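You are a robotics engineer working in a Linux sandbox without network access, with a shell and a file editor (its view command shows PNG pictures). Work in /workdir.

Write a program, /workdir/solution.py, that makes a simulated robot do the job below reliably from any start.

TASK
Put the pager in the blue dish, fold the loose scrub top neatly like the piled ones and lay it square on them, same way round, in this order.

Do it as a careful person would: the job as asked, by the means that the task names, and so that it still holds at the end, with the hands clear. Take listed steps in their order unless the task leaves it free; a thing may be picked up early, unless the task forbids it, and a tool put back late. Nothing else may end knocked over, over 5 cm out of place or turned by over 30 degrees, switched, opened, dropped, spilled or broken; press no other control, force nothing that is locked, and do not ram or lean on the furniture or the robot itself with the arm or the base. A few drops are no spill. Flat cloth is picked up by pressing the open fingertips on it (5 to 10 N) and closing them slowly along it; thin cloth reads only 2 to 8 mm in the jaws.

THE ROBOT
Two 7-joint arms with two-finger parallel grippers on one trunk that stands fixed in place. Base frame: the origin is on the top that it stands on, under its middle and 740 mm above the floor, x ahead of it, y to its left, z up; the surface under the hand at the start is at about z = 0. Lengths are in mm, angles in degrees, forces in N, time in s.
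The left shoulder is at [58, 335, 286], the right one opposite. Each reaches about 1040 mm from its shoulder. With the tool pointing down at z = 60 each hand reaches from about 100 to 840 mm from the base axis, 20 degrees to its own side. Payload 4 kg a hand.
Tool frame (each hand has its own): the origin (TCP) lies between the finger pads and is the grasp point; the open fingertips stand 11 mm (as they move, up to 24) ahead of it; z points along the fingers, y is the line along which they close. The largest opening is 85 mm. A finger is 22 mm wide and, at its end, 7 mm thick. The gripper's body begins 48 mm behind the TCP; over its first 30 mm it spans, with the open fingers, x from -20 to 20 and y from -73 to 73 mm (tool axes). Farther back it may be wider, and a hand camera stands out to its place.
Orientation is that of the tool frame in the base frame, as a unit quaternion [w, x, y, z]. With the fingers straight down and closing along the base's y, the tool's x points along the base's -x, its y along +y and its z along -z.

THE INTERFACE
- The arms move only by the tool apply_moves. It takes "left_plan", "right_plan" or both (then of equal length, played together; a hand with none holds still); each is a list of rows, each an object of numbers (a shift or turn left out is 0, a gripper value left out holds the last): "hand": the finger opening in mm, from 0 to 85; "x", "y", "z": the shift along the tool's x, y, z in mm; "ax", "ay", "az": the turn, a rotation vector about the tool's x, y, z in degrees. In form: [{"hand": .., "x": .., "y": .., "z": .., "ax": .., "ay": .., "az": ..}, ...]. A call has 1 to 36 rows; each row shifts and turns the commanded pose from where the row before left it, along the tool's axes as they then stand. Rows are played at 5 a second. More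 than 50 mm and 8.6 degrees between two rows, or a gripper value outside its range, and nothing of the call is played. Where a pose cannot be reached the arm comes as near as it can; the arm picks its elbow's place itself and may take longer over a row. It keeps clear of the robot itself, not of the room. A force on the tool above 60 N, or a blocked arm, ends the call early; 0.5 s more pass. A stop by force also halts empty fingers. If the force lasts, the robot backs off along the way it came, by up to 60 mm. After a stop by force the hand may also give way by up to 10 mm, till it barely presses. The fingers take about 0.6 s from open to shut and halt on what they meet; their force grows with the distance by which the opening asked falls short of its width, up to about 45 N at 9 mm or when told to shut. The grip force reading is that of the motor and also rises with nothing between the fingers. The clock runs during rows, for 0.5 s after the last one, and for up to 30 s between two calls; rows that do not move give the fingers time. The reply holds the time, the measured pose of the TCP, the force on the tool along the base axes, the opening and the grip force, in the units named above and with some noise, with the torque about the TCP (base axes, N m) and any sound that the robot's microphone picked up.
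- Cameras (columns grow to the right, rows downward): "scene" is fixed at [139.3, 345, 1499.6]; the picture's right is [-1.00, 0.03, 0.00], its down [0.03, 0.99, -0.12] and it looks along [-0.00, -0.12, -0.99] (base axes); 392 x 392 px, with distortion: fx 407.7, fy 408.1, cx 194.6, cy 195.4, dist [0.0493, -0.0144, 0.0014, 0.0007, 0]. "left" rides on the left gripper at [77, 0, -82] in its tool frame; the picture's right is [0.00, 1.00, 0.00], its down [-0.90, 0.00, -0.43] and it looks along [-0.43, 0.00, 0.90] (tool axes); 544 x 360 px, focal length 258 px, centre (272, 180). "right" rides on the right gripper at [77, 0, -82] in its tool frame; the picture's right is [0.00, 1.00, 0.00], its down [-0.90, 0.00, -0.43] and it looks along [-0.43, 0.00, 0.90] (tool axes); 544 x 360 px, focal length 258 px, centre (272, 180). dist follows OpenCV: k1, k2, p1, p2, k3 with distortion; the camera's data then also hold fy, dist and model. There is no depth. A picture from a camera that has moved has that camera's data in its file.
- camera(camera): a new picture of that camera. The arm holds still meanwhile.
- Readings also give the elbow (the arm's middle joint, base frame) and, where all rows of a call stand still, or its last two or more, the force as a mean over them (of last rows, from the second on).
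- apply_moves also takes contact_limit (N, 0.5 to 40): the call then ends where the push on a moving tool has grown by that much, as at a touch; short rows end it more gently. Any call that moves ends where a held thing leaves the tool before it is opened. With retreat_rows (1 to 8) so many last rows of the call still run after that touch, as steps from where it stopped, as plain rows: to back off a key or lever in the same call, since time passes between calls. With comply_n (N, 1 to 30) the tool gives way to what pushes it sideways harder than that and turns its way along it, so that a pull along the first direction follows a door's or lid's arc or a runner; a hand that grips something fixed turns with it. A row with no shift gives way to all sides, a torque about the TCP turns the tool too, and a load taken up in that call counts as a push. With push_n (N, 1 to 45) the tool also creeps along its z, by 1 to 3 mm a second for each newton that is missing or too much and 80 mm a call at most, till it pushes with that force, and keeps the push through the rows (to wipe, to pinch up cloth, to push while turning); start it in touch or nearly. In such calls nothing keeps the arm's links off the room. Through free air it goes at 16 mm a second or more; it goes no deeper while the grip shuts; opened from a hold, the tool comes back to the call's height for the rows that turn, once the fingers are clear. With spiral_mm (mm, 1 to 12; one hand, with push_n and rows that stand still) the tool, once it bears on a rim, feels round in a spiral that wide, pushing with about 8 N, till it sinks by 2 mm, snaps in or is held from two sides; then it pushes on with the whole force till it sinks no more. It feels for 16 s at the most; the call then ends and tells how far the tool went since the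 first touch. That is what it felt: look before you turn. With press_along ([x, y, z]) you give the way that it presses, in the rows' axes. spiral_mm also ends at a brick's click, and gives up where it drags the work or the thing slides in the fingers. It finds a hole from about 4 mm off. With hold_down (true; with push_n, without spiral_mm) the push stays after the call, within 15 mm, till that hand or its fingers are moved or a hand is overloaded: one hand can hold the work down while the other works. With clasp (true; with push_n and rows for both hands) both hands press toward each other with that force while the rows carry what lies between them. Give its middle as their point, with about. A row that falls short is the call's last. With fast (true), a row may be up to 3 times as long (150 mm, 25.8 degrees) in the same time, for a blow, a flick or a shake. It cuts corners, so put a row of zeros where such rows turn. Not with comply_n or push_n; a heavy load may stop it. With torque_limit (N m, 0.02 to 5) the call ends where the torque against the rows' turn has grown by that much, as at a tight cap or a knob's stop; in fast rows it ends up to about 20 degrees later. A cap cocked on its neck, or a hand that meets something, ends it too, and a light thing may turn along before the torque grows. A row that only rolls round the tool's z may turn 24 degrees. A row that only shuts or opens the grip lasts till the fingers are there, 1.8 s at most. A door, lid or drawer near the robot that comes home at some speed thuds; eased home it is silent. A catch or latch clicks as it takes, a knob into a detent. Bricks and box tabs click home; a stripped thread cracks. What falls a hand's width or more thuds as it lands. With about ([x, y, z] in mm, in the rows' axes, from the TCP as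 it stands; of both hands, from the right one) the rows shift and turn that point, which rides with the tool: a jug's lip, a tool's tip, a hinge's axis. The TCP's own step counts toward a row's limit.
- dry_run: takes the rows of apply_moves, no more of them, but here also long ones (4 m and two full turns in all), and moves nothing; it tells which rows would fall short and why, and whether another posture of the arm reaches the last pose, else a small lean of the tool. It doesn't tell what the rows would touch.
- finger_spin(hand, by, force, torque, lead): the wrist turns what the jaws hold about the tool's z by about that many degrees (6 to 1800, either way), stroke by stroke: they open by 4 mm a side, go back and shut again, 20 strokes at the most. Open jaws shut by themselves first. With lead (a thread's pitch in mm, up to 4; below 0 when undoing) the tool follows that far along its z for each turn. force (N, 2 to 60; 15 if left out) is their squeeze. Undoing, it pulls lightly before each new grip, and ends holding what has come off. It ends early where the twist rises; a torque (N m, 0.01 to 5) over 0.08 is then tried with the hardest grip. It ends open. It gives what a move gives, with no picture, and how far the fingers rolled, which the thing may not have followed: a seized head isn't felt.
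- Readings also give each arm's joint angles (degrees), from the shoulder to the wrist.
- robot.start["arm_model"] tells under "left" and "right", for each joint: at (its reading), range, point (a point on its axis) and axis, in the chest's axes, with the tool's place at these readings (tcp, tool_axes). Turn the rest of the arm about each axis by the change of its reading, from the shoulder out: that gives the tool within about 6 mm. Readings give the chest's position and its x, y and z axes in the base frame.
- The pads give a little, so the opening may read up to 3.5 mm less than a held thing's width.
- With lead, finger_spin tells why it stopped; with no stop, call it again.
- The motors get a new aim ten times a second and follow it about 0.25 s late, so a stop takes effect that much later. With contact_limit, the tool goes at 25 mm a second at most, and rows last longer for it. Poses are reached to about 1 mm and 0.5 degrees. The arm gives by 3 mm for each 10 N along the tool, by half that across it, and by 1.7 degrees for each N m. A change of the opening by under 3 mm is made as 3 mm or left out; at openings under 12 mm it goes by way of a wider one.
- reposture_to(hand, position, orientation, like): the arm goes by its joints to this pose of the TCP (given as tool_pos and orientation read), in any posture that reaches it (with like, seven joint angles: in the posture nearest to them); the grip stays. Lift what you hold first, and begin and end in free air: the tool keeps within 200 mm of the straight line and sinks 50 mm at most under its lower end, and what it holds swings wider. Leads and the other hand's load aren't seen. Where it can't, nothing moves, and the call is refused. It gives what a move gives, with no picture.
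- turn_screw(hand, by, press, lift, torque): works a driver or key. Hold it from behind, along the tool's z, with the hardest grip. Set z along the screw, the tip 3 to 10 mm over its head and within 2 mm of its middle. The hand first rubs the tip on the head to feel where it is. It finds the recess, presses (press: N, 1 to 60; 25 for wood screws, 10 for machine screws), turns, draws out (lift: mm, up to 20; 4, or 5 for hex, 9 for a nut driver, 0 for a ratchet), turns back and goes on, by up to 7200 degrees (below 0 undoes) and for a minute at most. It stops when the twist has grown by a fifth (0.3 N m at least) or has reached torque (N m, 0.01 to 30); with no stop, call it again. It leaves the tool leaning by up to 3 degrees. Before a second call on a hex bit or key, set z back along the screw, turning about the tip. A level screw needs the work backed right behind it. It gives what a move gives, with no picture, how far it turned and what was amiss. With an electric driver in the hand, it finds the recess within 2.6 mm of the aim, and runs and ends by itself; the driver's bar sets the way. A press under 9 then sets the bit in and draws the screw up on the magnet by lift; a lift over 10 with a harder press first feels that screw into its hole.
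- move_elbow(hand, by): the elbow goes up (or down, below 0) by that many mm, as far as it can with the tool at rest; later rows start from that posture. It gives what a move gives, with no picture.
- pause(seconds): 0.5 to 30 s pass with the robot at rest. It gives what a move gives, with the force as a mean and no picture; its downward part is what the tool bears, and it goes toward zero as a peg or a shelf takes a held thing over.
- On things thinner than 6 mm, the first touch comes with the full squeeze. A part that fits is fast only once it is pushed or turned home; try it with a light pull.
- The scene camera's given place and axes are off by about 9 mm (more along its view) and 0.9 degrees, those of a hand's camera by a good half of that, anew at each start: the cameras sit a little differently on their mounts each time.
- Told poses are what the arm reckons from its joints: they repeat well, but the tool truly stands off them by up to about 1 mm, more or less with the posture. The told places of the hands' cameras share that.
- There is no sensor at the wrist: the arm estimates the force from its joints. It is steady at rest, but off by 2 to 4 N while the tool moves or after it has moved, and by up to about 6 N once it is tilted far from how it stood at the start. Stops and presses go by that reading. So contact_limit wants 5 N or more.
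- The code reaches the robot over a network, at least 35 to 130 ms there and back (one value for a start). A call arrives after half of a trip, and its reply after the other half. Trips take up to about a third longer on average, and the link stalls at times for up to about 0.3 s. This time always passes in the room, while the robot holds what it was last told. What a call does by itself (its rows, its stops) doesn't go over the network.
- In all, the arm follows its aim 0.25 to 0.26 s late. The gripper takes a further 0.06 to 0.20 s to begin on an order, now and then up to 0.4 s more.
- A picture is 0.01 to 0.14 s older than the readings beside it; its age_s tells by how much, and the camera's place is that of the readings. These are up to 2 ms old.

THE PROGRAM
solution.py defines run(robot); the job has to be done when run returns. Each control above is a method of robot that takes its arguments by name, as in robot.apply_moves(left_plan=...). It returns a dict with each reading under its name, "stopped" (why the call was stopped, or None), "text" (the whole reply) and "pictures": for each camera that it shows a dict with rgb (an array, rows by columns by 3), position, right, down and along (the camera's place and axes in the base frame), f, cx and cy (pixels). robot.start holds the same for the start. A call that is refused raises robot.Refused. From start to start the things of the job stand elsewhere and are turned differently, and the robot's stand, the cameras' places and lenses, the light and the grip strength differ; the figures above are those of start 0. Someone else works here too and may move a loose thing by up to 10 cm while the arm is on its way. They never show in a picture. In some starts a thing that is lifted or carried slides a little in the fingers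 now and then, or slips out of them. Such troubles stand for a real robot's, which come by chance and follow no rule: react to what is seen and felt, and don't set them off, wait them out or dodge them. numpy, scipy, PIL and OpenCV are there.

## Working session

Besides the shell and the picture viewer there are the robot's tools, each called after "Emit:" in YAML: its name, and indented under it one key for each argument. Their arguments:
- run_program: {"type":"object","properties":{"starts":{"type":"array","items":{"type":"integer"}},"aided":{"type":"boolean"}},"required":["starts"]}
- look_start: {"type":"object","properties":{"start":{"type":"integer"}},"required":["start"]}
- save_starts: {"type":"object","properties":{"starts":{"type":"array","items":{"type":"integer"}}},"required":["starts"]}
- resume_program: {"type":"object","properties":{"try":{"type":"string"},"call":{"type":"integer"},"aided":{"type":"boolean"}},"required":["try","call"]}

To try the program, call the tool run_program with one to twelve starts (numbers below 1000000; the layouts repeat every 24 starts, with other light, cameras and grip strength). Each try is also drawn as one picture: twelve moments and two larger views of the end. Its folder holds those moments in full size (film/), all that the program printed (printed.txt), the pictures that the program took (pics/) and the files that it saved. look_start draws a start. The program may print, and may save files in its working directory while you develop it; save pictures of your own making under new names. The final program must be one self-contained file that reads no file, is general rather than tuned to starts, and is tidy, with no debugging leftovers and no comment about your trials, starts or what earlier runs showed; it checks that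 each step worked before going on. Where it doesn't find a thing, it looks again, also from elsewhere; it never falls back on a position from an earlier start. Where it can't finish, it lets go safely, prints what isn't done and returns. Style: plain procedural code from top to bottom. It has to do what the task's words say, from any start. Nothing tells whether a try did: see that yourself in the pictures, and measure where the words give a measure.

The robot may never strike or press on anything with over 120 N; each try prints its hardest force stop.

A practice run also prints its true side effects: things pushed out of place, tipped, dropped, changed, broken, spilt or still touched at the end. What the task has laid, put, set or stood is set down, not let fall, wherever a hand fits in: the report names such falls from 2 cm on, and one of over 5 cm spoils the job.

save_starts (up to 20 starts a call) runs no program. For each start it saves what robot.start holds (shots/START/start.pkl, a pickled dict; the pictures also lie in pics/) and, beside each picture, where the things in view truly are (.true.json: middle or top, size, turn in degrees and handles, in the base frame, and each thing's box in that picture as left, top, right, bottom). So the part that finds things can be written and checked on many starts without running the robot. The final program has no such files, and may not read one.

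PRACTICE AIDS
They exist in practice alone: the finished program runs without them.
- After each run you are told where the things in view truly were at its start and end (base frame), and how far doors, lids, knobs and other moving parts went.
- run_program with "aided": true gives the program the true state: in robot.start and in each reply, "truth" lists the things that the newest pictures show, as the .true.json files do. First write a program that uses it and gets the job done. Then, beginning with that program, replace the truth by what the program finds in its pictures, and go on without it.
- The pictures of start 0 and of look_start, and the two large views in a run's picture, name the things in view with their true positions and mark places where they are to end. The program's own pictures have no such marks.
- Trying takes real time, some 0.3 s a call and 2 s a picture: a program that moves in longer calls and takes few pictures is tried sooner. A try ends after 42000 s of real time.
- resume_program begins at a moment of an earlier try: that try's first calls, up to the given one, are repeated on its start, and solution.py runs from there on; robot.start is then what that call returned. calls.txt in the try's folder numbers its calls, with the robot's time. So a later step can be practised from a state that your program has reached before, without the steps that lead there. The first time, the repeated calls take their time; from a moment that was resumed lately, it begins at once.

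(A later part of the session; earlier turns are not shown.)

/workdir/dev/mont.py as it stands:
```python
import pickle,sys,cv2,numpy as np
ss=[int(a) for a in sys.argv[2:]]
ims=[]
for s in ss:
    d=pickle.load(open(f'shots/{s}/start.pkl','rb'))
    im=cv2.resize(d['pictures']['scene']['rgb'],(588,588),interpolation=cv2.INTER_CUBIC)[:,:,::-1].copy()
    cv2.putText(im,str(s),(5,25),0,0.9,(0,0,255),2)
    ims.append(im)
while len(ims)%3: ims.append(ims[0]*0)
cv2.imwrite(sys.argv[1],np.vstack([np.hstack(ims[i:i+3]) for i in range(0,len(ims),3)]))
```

```bash
cd /workdir; python3 -c "
import json,pickle
for s in list(range(12,25))+[27,51]:
    d=pickle.load(open(f'shots/{s}/start.pkl','rb'))
    print('==',s,d['left_tool_pos'],d['right_tool_pos'],d['pictures']['scene']['position'],d['pictures']['scene']['f'])
    seen=set()
    for c in ['scene','left','right']:
      for t in json.load(open(f'shots/{s}/pics/000_{c}.true.json'))['things']:
        t.pop('box',None)
        k=(t['name'],tuple(t.get('centre',[])))
        if k in seen: continue
        seen.add(k)
        if t['name']=='dish' or (t['name'].startswith('folded') and t['centre'][2]<40): continue
        if 'neck' in t: print('   ',c,t['centre'],t['own_corners'],t['lies_open'],t['neck'])
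        else: print('   ',c,t['name'],t['centre'],t['yaw'])
"; python3 dev/mont.py dev/m0.png 12 13 14 15 16 17; python3 dev/mont.py dev/m1.png 18 19 20 21 22 23
```

```text
== 12 [450.9, 594.5, 259.3] [375.9, 2.7, 263.7] [  -8.9  279.4 1118.4] 287.4
    scene pager [103.0, -17.0, 10.0] 86.0
    scene [308.0, 284.0, 7.0] [[557.0, 420.0, 2.0], [355.0, -33.0, 2.0], [372.0, -22.0, 5.0], [258.0, 345.0, 9.0]] 0.48 [492.0, 343.0, 6.0]
    scene blue dish [224.0, 629.0, 13.0] 100.0
    scene folded teal scrub top [394.0, -320.0, 49.0] 90.0
== 13 [416.3, 515.2, 277.0] [375.4, 23.4, 319.7] [ 372.3  112.9 1125.5] 322.4
    scene pager [205.0, -90.0, 10.0] 65.0
    scene [327.0, 242.0, 7.0] [[578.0, 374.0, 2.0], [370.0, -76.0, 2.0], [387.0, -66.0, 5.0], [279.0, 303.0, 9.0]] 0.49 [513.0, 298.0, 6.0]
    scene blue dish [360.0, 613.0, 13.0] 66.0
    scene folded teal scrub top [367.0, -321.0, 49.0] 87.0
== 14 [379.3, 458.8, 317.3] [375.5, 22.6, 336.3] [ 332.3  381.7 1511.7] 473.7
    scene pager [136.0, -50.0, 10.0] 125.0
    scene [326.0, 270.0, 7.0] [[574.0, 408.0, 2.0], [377.0, -47.0, 2.0], [393.0, -36.0, 5.0], [277.0, 330.0, 9.0]] 0.49 [511.0, 331.0, 6.0]
    scene blue dish [347.0, 670.0, 13.0] 58.0
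== 15 [458.6, 30.4, 250.2] [520.0, -440.3, 301.6] [ 122.4 -316.1 1089.9] 312.3
    scene pager [455.0, -462.0, 10.0] -171.0
    scene [319.0, -69.0, 7.0] [[405.0, 202.0, 2.0], [573.0, -264.0, 2.0], [578.0, -245.0, 5.0], [242.0, -59.0, 9.0]] 0.49 [412.0, 102.0, 6.0]
    scene folded teal scrub top [725.0, -490.0, 49.0] 149.0
    scene blue dish [127.0, 195.0, 13.0] 138.0
== 16 [542.9, -16.2, 313.8] [433.2, -411.6, 336.2] [ 140.9  294.5 1081.5] 408.1
    scene pager [467.0, -474.0, 10.0] 148.0
    scene [306.0, -88.0, 7.0] [[390.0, 183.0, 2.0], [561.0, -282.0, 2.0], [565.0, -262.0, 5.0], [228.0, -79.0, 9.0]] 0.49 [397.0, 83.0, 6.0]
    scene folded teal scrub top [765.0, -453.0, 49.0] 144.0
== 17 [393.0, 582.6, 299.9] [376.6, 9.3, 262.6] [-132.7  329.4 1097.2] 262.5
    scene pager [180.0, -106.0, 10.0] 93.0
    scene [327.0, 241.0, 7.0] [[579.0, 374.0, 2.0], [370.0, -76.0, 2.0], [387.0, -66.0, 5.0], [279.0, 303.0, 9.0]] 0.49 [513.0, 298.0, 6.0]
    scene blue dish [389.0, 662.0, 13.0] 88.0
    scene folded teal scrub top [379.0, -295.0, 49.0] 95.0
== 18 [439.1, 498.1, 269.4] [376.3, 1.8, 281.1] [-144.4  274.7 1081.7] 276.3
    scene pager [178.0, -82.0, 10.0] 89.0
    scene [327.0, 241.0, 7.0] [[579.0, 374.0, 2.0], [370.0, -76.0, 2.0], [387.0, -66.0, 5.0], [279.0, 303.0, 9.0]] 0.49 [513.0, 298.0, 6.0]
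    scene blue dish [269.0, 613.0, 13.0] 58.0
    scene folded teal scrub top [350.0, -319.0, 49.0] 90.0
== 19 [540.7, -43.2, 303.4] [479.9, -534.4, 312.7] [  57.    39.8 1154.1] 284.9
    scene pager [428.0, -456.0, 10.0] 155.0
    scene [305.0, -89.0, 7.0] [[371.0, 188.0, 2.0], [572.0, -265.0, 2.0], [575.0, -246.0, 5.0], [227.0, -84.0, 9.0]] 0.49 [385.0, 88.0, 6.0]
    scene folded teal scrub top [751.0, -487.0, 49.0] 151.0
== 20 [457.0, 594.8, 320.0] [369.6, 69.0, 323.5] [  46.6  315.2 1130.4] 259.7
    scene pager [114.0, -29.0, 10.0] 87.0
    scene [287.0, 248.0, 7.0] [[528.0, 398.0, 2.0], [353.0, -66.0, 2.0], [368.0, -54.0, 5.0], [234.0, 306.0, 9.0]] 0.49 [468.0, 317.0, 6.0]
    scene blue dish [208.0, 620.0, 13.0] 112.0
== 21 [453.8, 600.1, 266.2] [371.7, 59.9, 270.5] [ 353.2  180.8 1194.5] 359.5
    scene pager [174.0, -117.0, 10.0] 79.0
    scene [331.0, 283.0, 7.0] [[587.0, 407.0, 2.0], [363.0, -36.0, 2.0], [380.0, -26.0, 5.0], [285.0, 347.0, 9.0]] 0.49 [519.0, 333.0, 6.0]
    scene blue dish [435.0, 658.0, 13.0] 53.0
    scene folded teal scrub top [367.0, -296.0, 49.0] 97.0
== 22 [448.7, 608.7, 288.1] [370.9, 61.6, 307.0] [ 436.   164.7 1186.2] 295.2
    scene pager [78.0, -157.0, 10.0] -135.0
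    scene [327.0, 241.0, 7.0] [[579.0, 374.0, 2.0], [370.0, -76.0, 2.0], [387.0, -66.0, 5.0], [279.0, 303.0, 9.0]] 0.49 [513.0, 298.0, 6.0]
    scene blue dish [421.0, 606.0, 13.0] 59.0
    scene folded teal scrub top [400.0, -301.0, 49.0] 90.0
== 23 [376.0, 446.8, 316.2] [375.8, 6.6, 304.1] [ 116.1  292.6 1149.8] 383.4
    scene pager [174.0, -60.0, 10.0] 106.0
    scene [327.0, 241.0, 7.0] [[579.0, 374.0, 2.0], [370.0, -76.0, 2.0], [387.0, -66.0, 5.0], [279.0, 303.0, 9.0]] 0.49 [513.0, 298.0, 6.0]
    scene blue dish [284.0, 668.0, 13.0] 72.0
    scene folded teal scrub top [393.0, -304.0, 49.0] 88.0
== 24 [347.7, 521.8, 346.3] [374.3, 40.0, 285.2] [ 486.4  605.4 1401. ] 520.4
    scene pager [153.0, -58.0, 10.0] 83.0
    scene [327.0, 241.0, 7.0] [[579.0, 374.0, 2.0], [370.0, -76.0, 2.0], [387.0, -66.0, 5.0], [279.0, 303.0, 9.0]] 0.49 [513.0, 298.0, 6.0]
    scene blue dish [181.0, 627.0, 13.0] 62.0
    scene folded teal scrub top [349.0, -310.0, 49.0] 95.0
== 27 [543.4, 9.6, 279.7] [435.1, -326.0, 271.9] [ -22.8  -51.1 1087.5] 357.3
    scene pager [439.0, -435.0, 10.0] -171.0
    scene [343.0, -93.0, 7.0] [[428.0, 178.0, 2.0], [598.0, -287.0, 2.0], [603.0, -268.0, 5.0], [266.0, -83.0, 9.0]] 0.49 [435.0, 78.0, 6.0]
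    scene folded teal scrub top [775.0, -483.0, 49.0] 141.0
== 51 [455.6, 64.5, 283.0] [498.9, -491.9, 273.5] [ 118.6 -343.  1080.8] 328.5
    scene pager [439.0, -435.0, 10.0] -171.0
    scene [343.0, -93.0, 7.0] [[428.0, 178.0, 2.0], [598.0, -287.0, 2.0], [603.0, -268.0, 5.0], [266.0, -83.0, 9.0]] 0.49 [435.0, 78.0, 6.0]
    scene folded teal scrub top [775.0, -483.0, 49.0] 141.0
```

View /workdir/dev/m0.png

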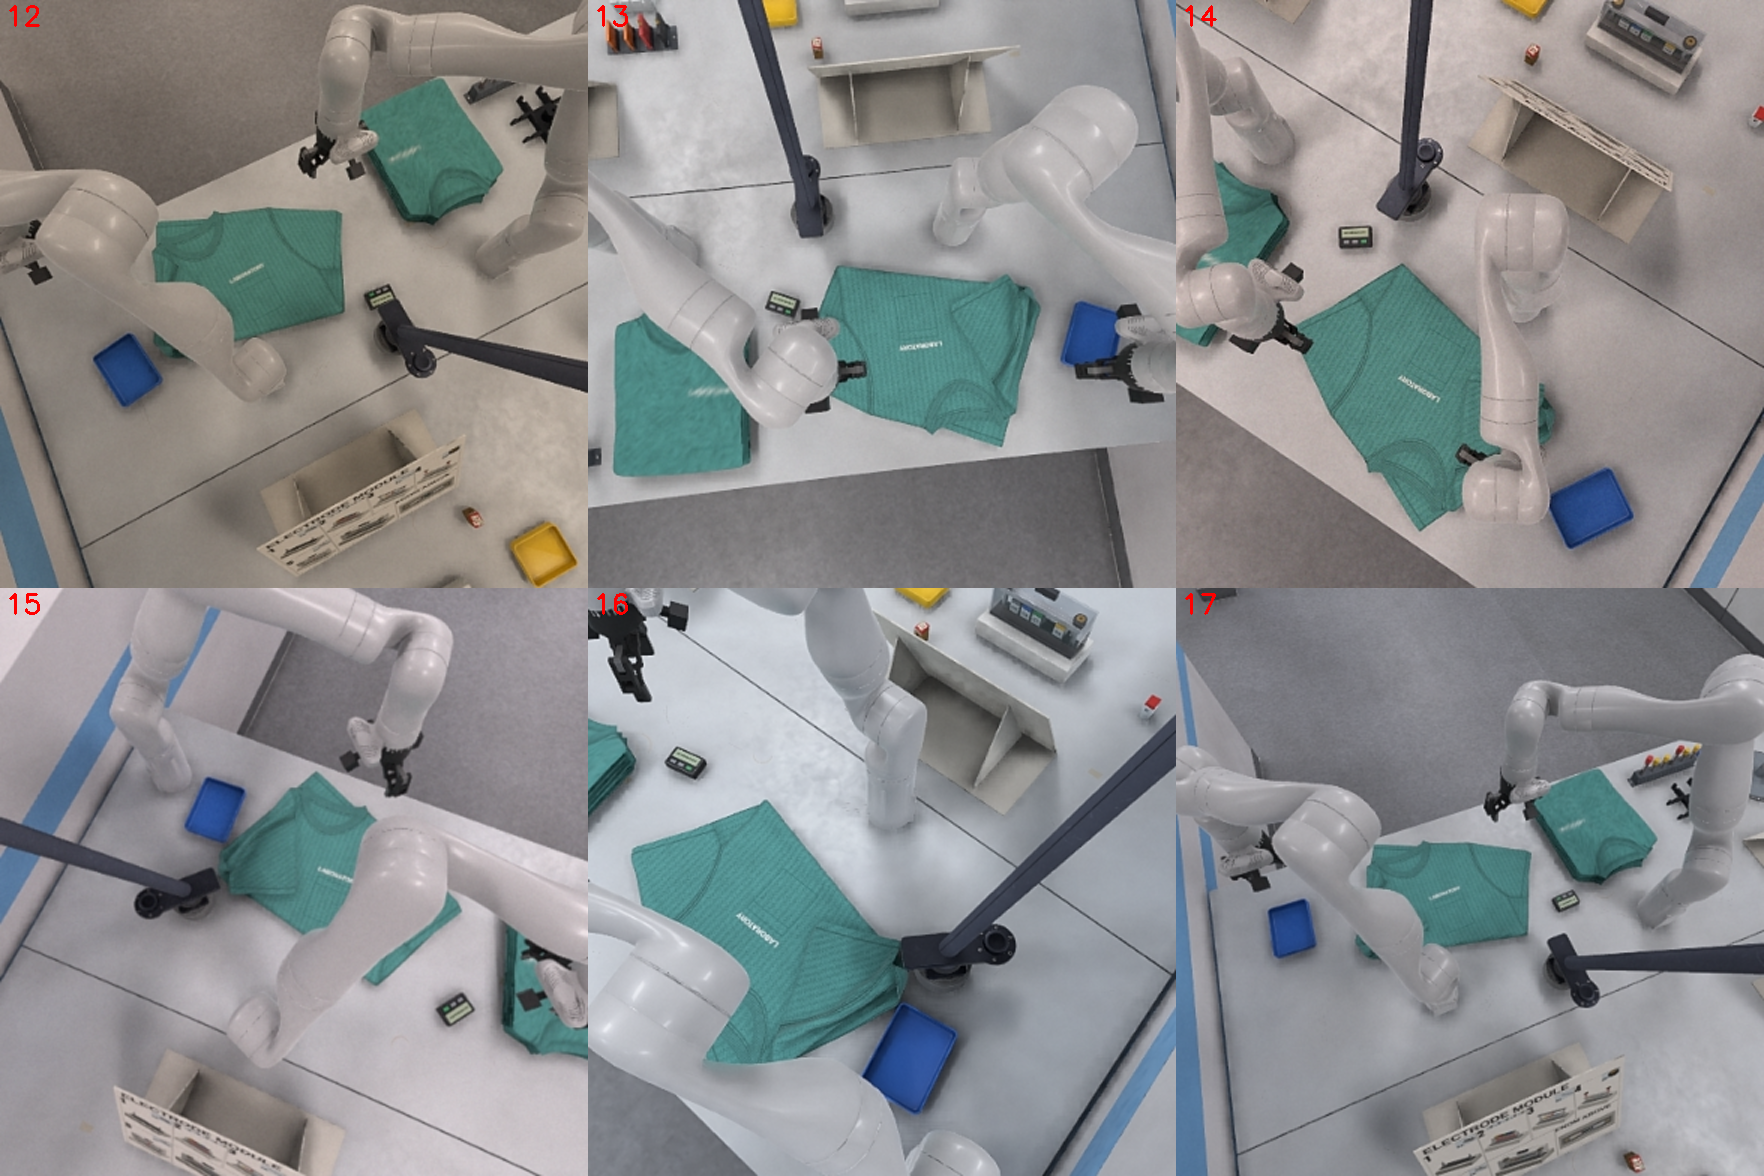

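View /workdir/dev/m1.png

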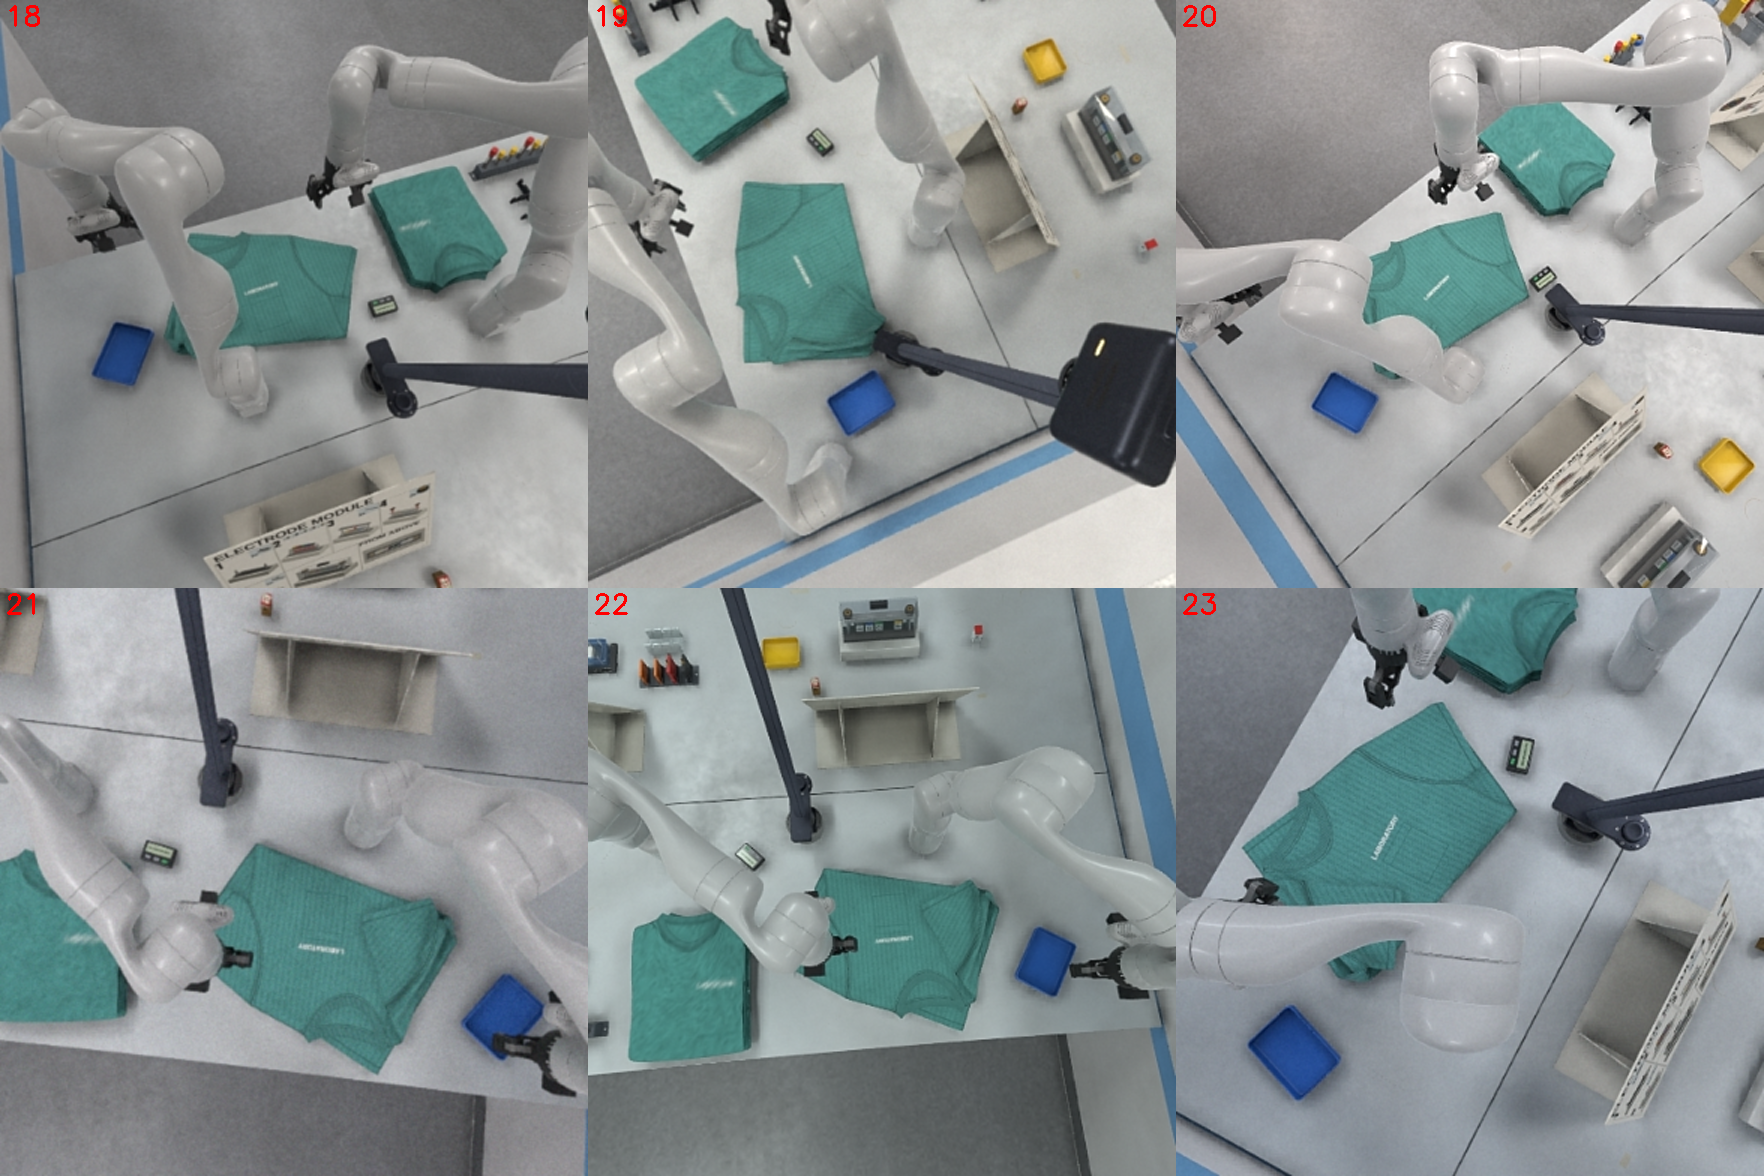

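```bash
cd /workdir; cat > solution.py <<'E'
import time, os
import numpy as np
from scipy.spatial.transform import Rotation as Rot

def quat_R(q): return Rot.from_quat([q[1],q[2],q[3],q[0]]).as_matrix()
DOWN=np.diag([-1.,1,-1])
def ori(yaw=0,pitch=0):
    return Rot.from_euler('z',yaw,degrees=True).as_matrix()@Rot.from_euler('y',pitch,degrees=True).as_matrix()@DOWN
def rows(p0,R0,p1,R1,n):
    out=[];rv=Rot.from_matrix(R0.T@R1).as_rotvec()/n;R=R0
    for i in range(n):
        d=R.T@(np.array(p1)-p0)/n
        a=np.degrees(rv)
        out.append(dict(x=d[0],y=d[1],z=d[2],ax=a[0],ay=a[1],az=a[2]))
        R=R@Rot.from_rotvec(rv).as_matrix()
    return out
def run(robot):
    print(os.getcwd(), os.listdir('.'))
    st=[robot.start]
    def go(**t):
        n=1
        cur={h:(np.array(st[0][h+'_tool_pos']),quat_R(st[0][h+'_orientation'])) for h in t}
        for h,(p,R) in t.items():
            n=max(n,np.linalg.norm(np.array(p)-cur[h][0])/45,np.degrees(Rot.from_matrix(cur[h][1].T@R).magnitude())/8)
        n=int(np.ceil(n));t0=time.time()
        r=robot.apply_moves(**{h+'_plan':rows(*cur[h],*t[h],n) for h in t})
        st[0]=r
        print('move',n,'wall',time.time()-t0,r['time_s'],r['stopped'],r['left_tool_pos'],r['right_tool_pos'],list(r['pictures']))
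        return r
    def cam(c):
        t0=time.time();r=robot.camera(camera=c);print('cam',c,time.time()-t0,r['time_s']);return r
    r=go(left=([380,240,400],ori(0,25)),right=([400,-310,400],ori(0,25)))
    print(r['text']);print(r.keys())
    r=cam('left');print(r['text'],r.get('truth'));cam('right')
    go(left=([400,380,170],ori(0,20)),right=([400,-310,220],ori(0,20)))
    cam('left');cam('right')
    go(left=([400,620,300],ori(0,0)),right=([380,80,170],ori(0,20)))
    cam('right')
    go(left=([300,750,300],ori(0,0)),right=([300,-750,300],ori(0,0)))
    cam('scene')
E
```

```text
(no output)
```

Emit:
run_program:
  starts: [0]
  aided: true

```text
start 0: the program crashed; ended at 4 s after 2 calls; force stops 0; side effects: none; picture: runs/004_start0/film.png
truly, at the start (base frame, mm): pager middle [153.0, -58.0, 10.0], turned 83.0 degrees; dish top [181.0, 627.0, 4.0], turned 62.0 degrees; teal scrub top middle [327.0, 241.0, 7.0], its own corners (two of the hem, then the upper outer ends) [[579.0, 374.0, 2.0], [370.0, -76.0, 2.0], [387.0, -66.0, 5.0], [279.0, 303.0, 9.0]], the middle of its top edge [513.0, 298.0, 6.0], 49% lying open; blue dish middle [181.0, 627.0, 13.0], turned 62.0 degrees; folded teal scrub top middle [349.0, -310.0, 49.0], turned 95.0 degrees; folded teal scrub top middle [340.0, -312.0, 29.0], turned 96.0 degrees; folded teal scrub top middle [334.0, -316.0, 9.0], turned 93.0 degrees
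truly, at the end (base frame, mm): pager middle [153.0, -58.0, 10.0], turned 83.0 degrees; dish top [181.0, 627.0, 4.0], turned 62.0 degrees; teal scrub top middle [327.0, 241.0, 7.0], its own corners (two of the hem, then the upper outer ends) [[579.0, 374.0, 2.0], [370.0, -76.0, 2.0], [387.0, -66.0, 5.0], [279.0, 303.0, 9.0]], the middle of its top edge [513.0, 298.0, 6.0], 49% lying open; folded teal scrub top middle [349.0, -310.0, 49.0], turned 95.0 degrees; folded teal scrub top middle [340.0, -312.0, 29.0], turned 96.0 degrees; folded teal scrub top middle [334.0, -316.0, 9.0], turned 93.0 degrees; long red sample tube middle [497.0, -545.0, 59.0], turned 90.0 degrees
/workdir/runs/004_start0 ['.link', 'solution.py', 'printed.txt', 'pics']
move 10 wall 2.223140239715576 3.5 None [379.9, 240.0, 400.2] [400.5, -309.4, 400.7] []
time_s: 3.5
left_tool_pos: [379.9, 240.0, 400.2]
left_orientation: [-0.216, 0.001, 0.976, -0.001]
left_contact_force: [-3.1, -1.5, 2.1]
left_torque: [0.22, -0.42, 0.02]
left_width: 85.2
left_grip_force: 0.1
left_joint angles: [40.4, 23.6, 47.8, 71.1, -15.3, 117.3, -175.2]
left_elbow: [197.0, 224.0, 669.1]
right_tool_pos: [400.5, -309.4, 400.7]
right_orientation: [-0.214, 0.002, 0.977, -0.001]
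right_contact_force: [1.1, 0.4, 1.2]
right_torque: [-0.07, 0.01, 0.1]
right_width: 85.2
right_grip_force: 0.0
right_joint angles: [-1.6, 22.0, -6.5, 67.1, 0.4, 115.7, 174.9]
right_elbow: [217.1, -340.0, 676.0]
left joints allow a turn about the tool's z of: [360.0, 0.0]
right joints allow a turn about the tool's z of: [360.0, 0.0]
chest position: [-0.0, 0.1, 285.9]
chest axes: [[1.0, 0.0, 0.0], [0.0, 1.0, 0.0], [0.0, 0.0, 1.0]]
dict_keys(['stopped', 'text', 'time_s', 'left_tool_pos', 'left_orientation', 'left_contact_force', 'left_torque', 'left_width', 'left_grip_force', 'left_joint angles', 'left_elbow', 'right_tool_pos', 'right_orientation', 'right_contact_force', 'right_torque', 'right_width', 'right_grip_force', 'right_joint angles', 'right_elbow', "left joints allow a turn about the tool's z of", "right joints allow a turn about the tool's z of", 'chest position', 'chest axes', 'truth', 'pictures'])
Traceback (most recent call last):
  File "solution.py", line 34, in run
    r=cam('left');print(r['text'],r.get('truth'));cam('right')
  File "solution.py", line 31, in cam
    t0=time.time();r=robot.camera(camera=c);print('cam',c,time.time()-t0,r['time_s']);return r
                                                                         ~^^^^^^^^^^
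KeyError: 'time_s'
```

```bash
cd /workdir; ls runs runs/*
```

```text
runs:
002_start1
004_start0

runs/002_start1:
pics

runs/004_start0:
calls.txt
film
film.png
pics
printed.txt
solution.py
```

```bash
cd /workdir; sed -i "s/print('cam',c,time.time()-t0,r\['time_s'\])/print('cam',c,time.time()-t0,list(r))/; s/print(r\['text'\]);print(r.keys())/pass/" solution.py
```

```text
(no output)
```

Emit:
run_program:
  starts: [0]
  aided: true

```text
start 0: the program ran to its end; ended at 14 s after 10 calls; force stops 0; side effects: none; picture: runs/005_start0/film.png
truly, at the start (base frame, mm): pager middle [153.0, -58.0, 10.0], turned 83.0 degrees; dish top [181.0, 627.0, 4.0], turned 62.0 degrees; teal scrub top middle [327.0, 241.0, 7.0], its own corners (two of the hem, then the upper outer ends) [[579.0, 374.0, 2.0], [370.0, -76.0, 2.0], [387.0, -66.0, 5.0], [279.0, 303.0, 9.0]], the middle of its top edge [513.0, 298.0, 6.0], 49% lying open; blue dish middle [181.0, 627.0, 13.0], turned 62.0 degrees; folded teal scrub top middle [349.0, -310.0, 49.0], turned 95.0 degrees; folded teal scrub top middle [340.0, -312.0, 29.0], turned 96.0 degrees; folded teal scrub top middle [334.0, -316.0, 9.0], turned 93.0 degrees
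truly, at the end (base frame, mm): pager middle [153.0, -58.0, 10.0], turned 83.0 degrees; dish top [181.0, 627.0, 4.0], turned 62.0 degrees; teal scrub top middle [327.0, 241.0, 7.0], its own corners (two of the hem, then the upper outer ends) [[579.0, 374.0, 2.0], [370.0, -76.0, 2.0], [387.0, -66.0, 5.0], [279.0, 303.0, 9.0]], the middle of its top edge [513.0, 298.0, 6.0], 49% lying open; rotor cross middle [342.0, -670.0, 23.0], turned 90.0 degrees; long red sample tube middle [497.0, -659.0, 59.0], turned 90.0 degrees; short yellow sample tube middle [497.0, -697.0, 46.0], turned 90.0 degrees; short yellow sample tube middle [497.0, -735.0, 46.0], turned 90.0 degrees; short yellow sample tube middle [497.0, -621.0, 46.0], turned 90.0 degrees; short yellow sample tube middle [497.0, -583.0, 46.0], turned 90.0 degrees; long red sample tube middle [497.0, -545.0, 59.0], turned 90.0 degrees; blue dish middle [181.0, 627.0, 13.0], turned 62.0 degrees; rotor nut middle [512.0, -810.0, 10.0], turned -90.0 degrees; rotor stand middle [362.0, -930.0, 55.0], turned 90.0 degrees; rotor leaflet middle [73.0, -930.0, 133.0], turned 90.0 degrees
/workdir/runs/005_start0 ['.link', 'solution.py', 'printed.txt', 'pics']
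move 10 wall 2.305544853210449 3.5 None [379.9, 240.0, 400.2] [400.5, -309.4, 400.7] []
cam left 0.427736759185791 ['stopped', 'text', 'taken', 'truth', 'pictures']
taken [{'name': 'pager', 'centre': [153.0, -58.0, 10.0], 'size': [72.0, 46.0, 20.0], 'yaw': 83.0, 'tilt': 0, 'foot_top_z': [0.0, 20.0]}, {'name': 'dish', 'top': [181.0, 627.0, 4.0], 'size': [104.0, 144.0], 'yaw': 62.0}, {'name': 'teal scrub top', 'centre': [327.0, 241.0, 7.0], 'corners': [[579.0, 374.0, 2.0], [238.0, 491.0, 24.0], [125.0, 44.0, 10.0], [368.0, -84.0, 3.0]], 'top_z': 48.0, 'own_corners': [[579.0, 374.0, 2.0], [370.0, -76.0, 2.0], [387.0, -66.0, 5.0], [279.0, 303.0, 9.0]], 'lies_open': 0.49, 'neck': [513.0, 298.0, 6.0]}, {'name': 'folded teal scrub top', 'centre': [349.0, -310.0, 49.0], 'size': [286.0, 372.0, 20.0], 'yaw': 95.0, 'tilt': 0, 'foot_top_z': [39.0, 59.0]}, {'name': 'folded teal scrub top', 'centre': [340.0, -312.0, 29.0], 'size': [286.0, 372.0, 20.0], 'yaw': 96.0, 'tilt': 0, 'foot_top_z': [16.0, 41.0]}, {'name': 'folded teal scrub top', 'centre': [334.0, -316.0, 9.0], 'size': [286.0, 372.0, 20.0], 'yaw': 93.0, 'tilt': 0, 'foot_top_z': [-4.0, 22.0]}, {'name': 'long red sample tube', 'centre': [497.0, -545.0, 59.0], 'size': [20.0, 20.0, 109.0], 'yaw': 90.0, 'tilt': 0, 'foot_top_z': [4.0, 113.0]}]
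cam right 0.4606049060821533 ['stopped', 'text', 'taken', 'truth', 'pictures']
move 7 wall 1.9547736644744873 6.5 None [399.2, 380.0, 170.0] [398.4, -310.7, 220.2] []
cam left 0.4853212833404541 ['stopped', 'text', 'taken', 'truth', 'pictures']
cam right 0.3096756935119629 ['stopped', 'text', 'taken', 'truth', 'pictures']
move 9 wall 1.6325812339782715 9.1 None [399.2, 620.2, 301.3] [378.8, 80.5, 170.7] []
cam right 0.3830699920654297 ['stopped', 'text', 'taken', 'truth', 'pictures']
move 19 wall 3.555387258529663 14.2 None [306.0, 742.0, 299.5] [303.6, -692.8, 285.0] []
cam scene 0.49556612968444824 ['stopped', 'text', 'taken', 'truth', 'pictures']
```

```bash
cd /workdir; ls runs/00[5-9]*/*; cat runs/00[5-9]*/calls.txt | cut -c1-300
```

```text
runs/005_start0/calls.txt
runs/005_start0/film.png
runs/005_start0/printed.txt
runs/005_start0/solution.py

runs/005_start0/film:
00_0s.png
01_0s.png
02_6s.png
03_6s.png
04_6s.png
05_14s.png
06_14s.png
07_14s.png
08_14s.png
09_14s.png
10_14s.png
11_14s.png

runs/005_start0/pics:
000_left.json
000_left.png
000_right.json
000_right.png
000_scene.json
000_scene.png
002_left.json
002_left.png
003_right.json
003_right.png
006_left.json
006_left.png
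007_right.json
007_right.png
009_right.json
009_right.png
012_scene.json
012_scene.png
1 3.5 s apply_moves
2 3.6 s camera
3 3.7 s camera
4 6.5 s apply_moves
5 6.5 s camera
6 6.7 s camera
7 9.1 s apply_moves
8 9.2 s camera
9 14.2 s apply_moves
10 14.3 s camera
```

```bash
cd /workdir; cat > dev/tile.py <<'E'
import sys,cv2,numpy as np
out=sys.argv[1];cols=int(sys.argv[2]);sc=float(sys.argv[3])
ims=[cv2.imread(f) for f in sys.argv[4:]]
ims=[cv2.resize(i,None,fx=sc,fy=sc,interpolation=cv2.INTER_CUBIC if sc>1 else cv2.INTER_AREA) for i in ims]
H=max(i.shape[0] for i in ims);W=max(i.shape[1] for i in ims)
R=(len(ims)+cols-1)//cols
o=np.zeros((R*H,cols*W,3),np.uint8)
for k,i in enumerate(ims):
    y,x=k//cols*H,k%cols*W
    o[y:y+i.shape[0],x:x+i.shape[1]]=i
    cv2.putText(o,sys.argv[4+k].split('/')[-1][:-4],(x+3,y+14),0,0.45,(0,0,255),1)
cv2.imwrite(out,o)
E
P=runs/005_start0/pics; python3 dev/tile.py dev/t.png 2 1.6 $P/002_left.png $P/003_right.png $P/006_left.png $P/007_right.png $P/009_right.png $P/012_scene.png
```

```text
(no output)
```

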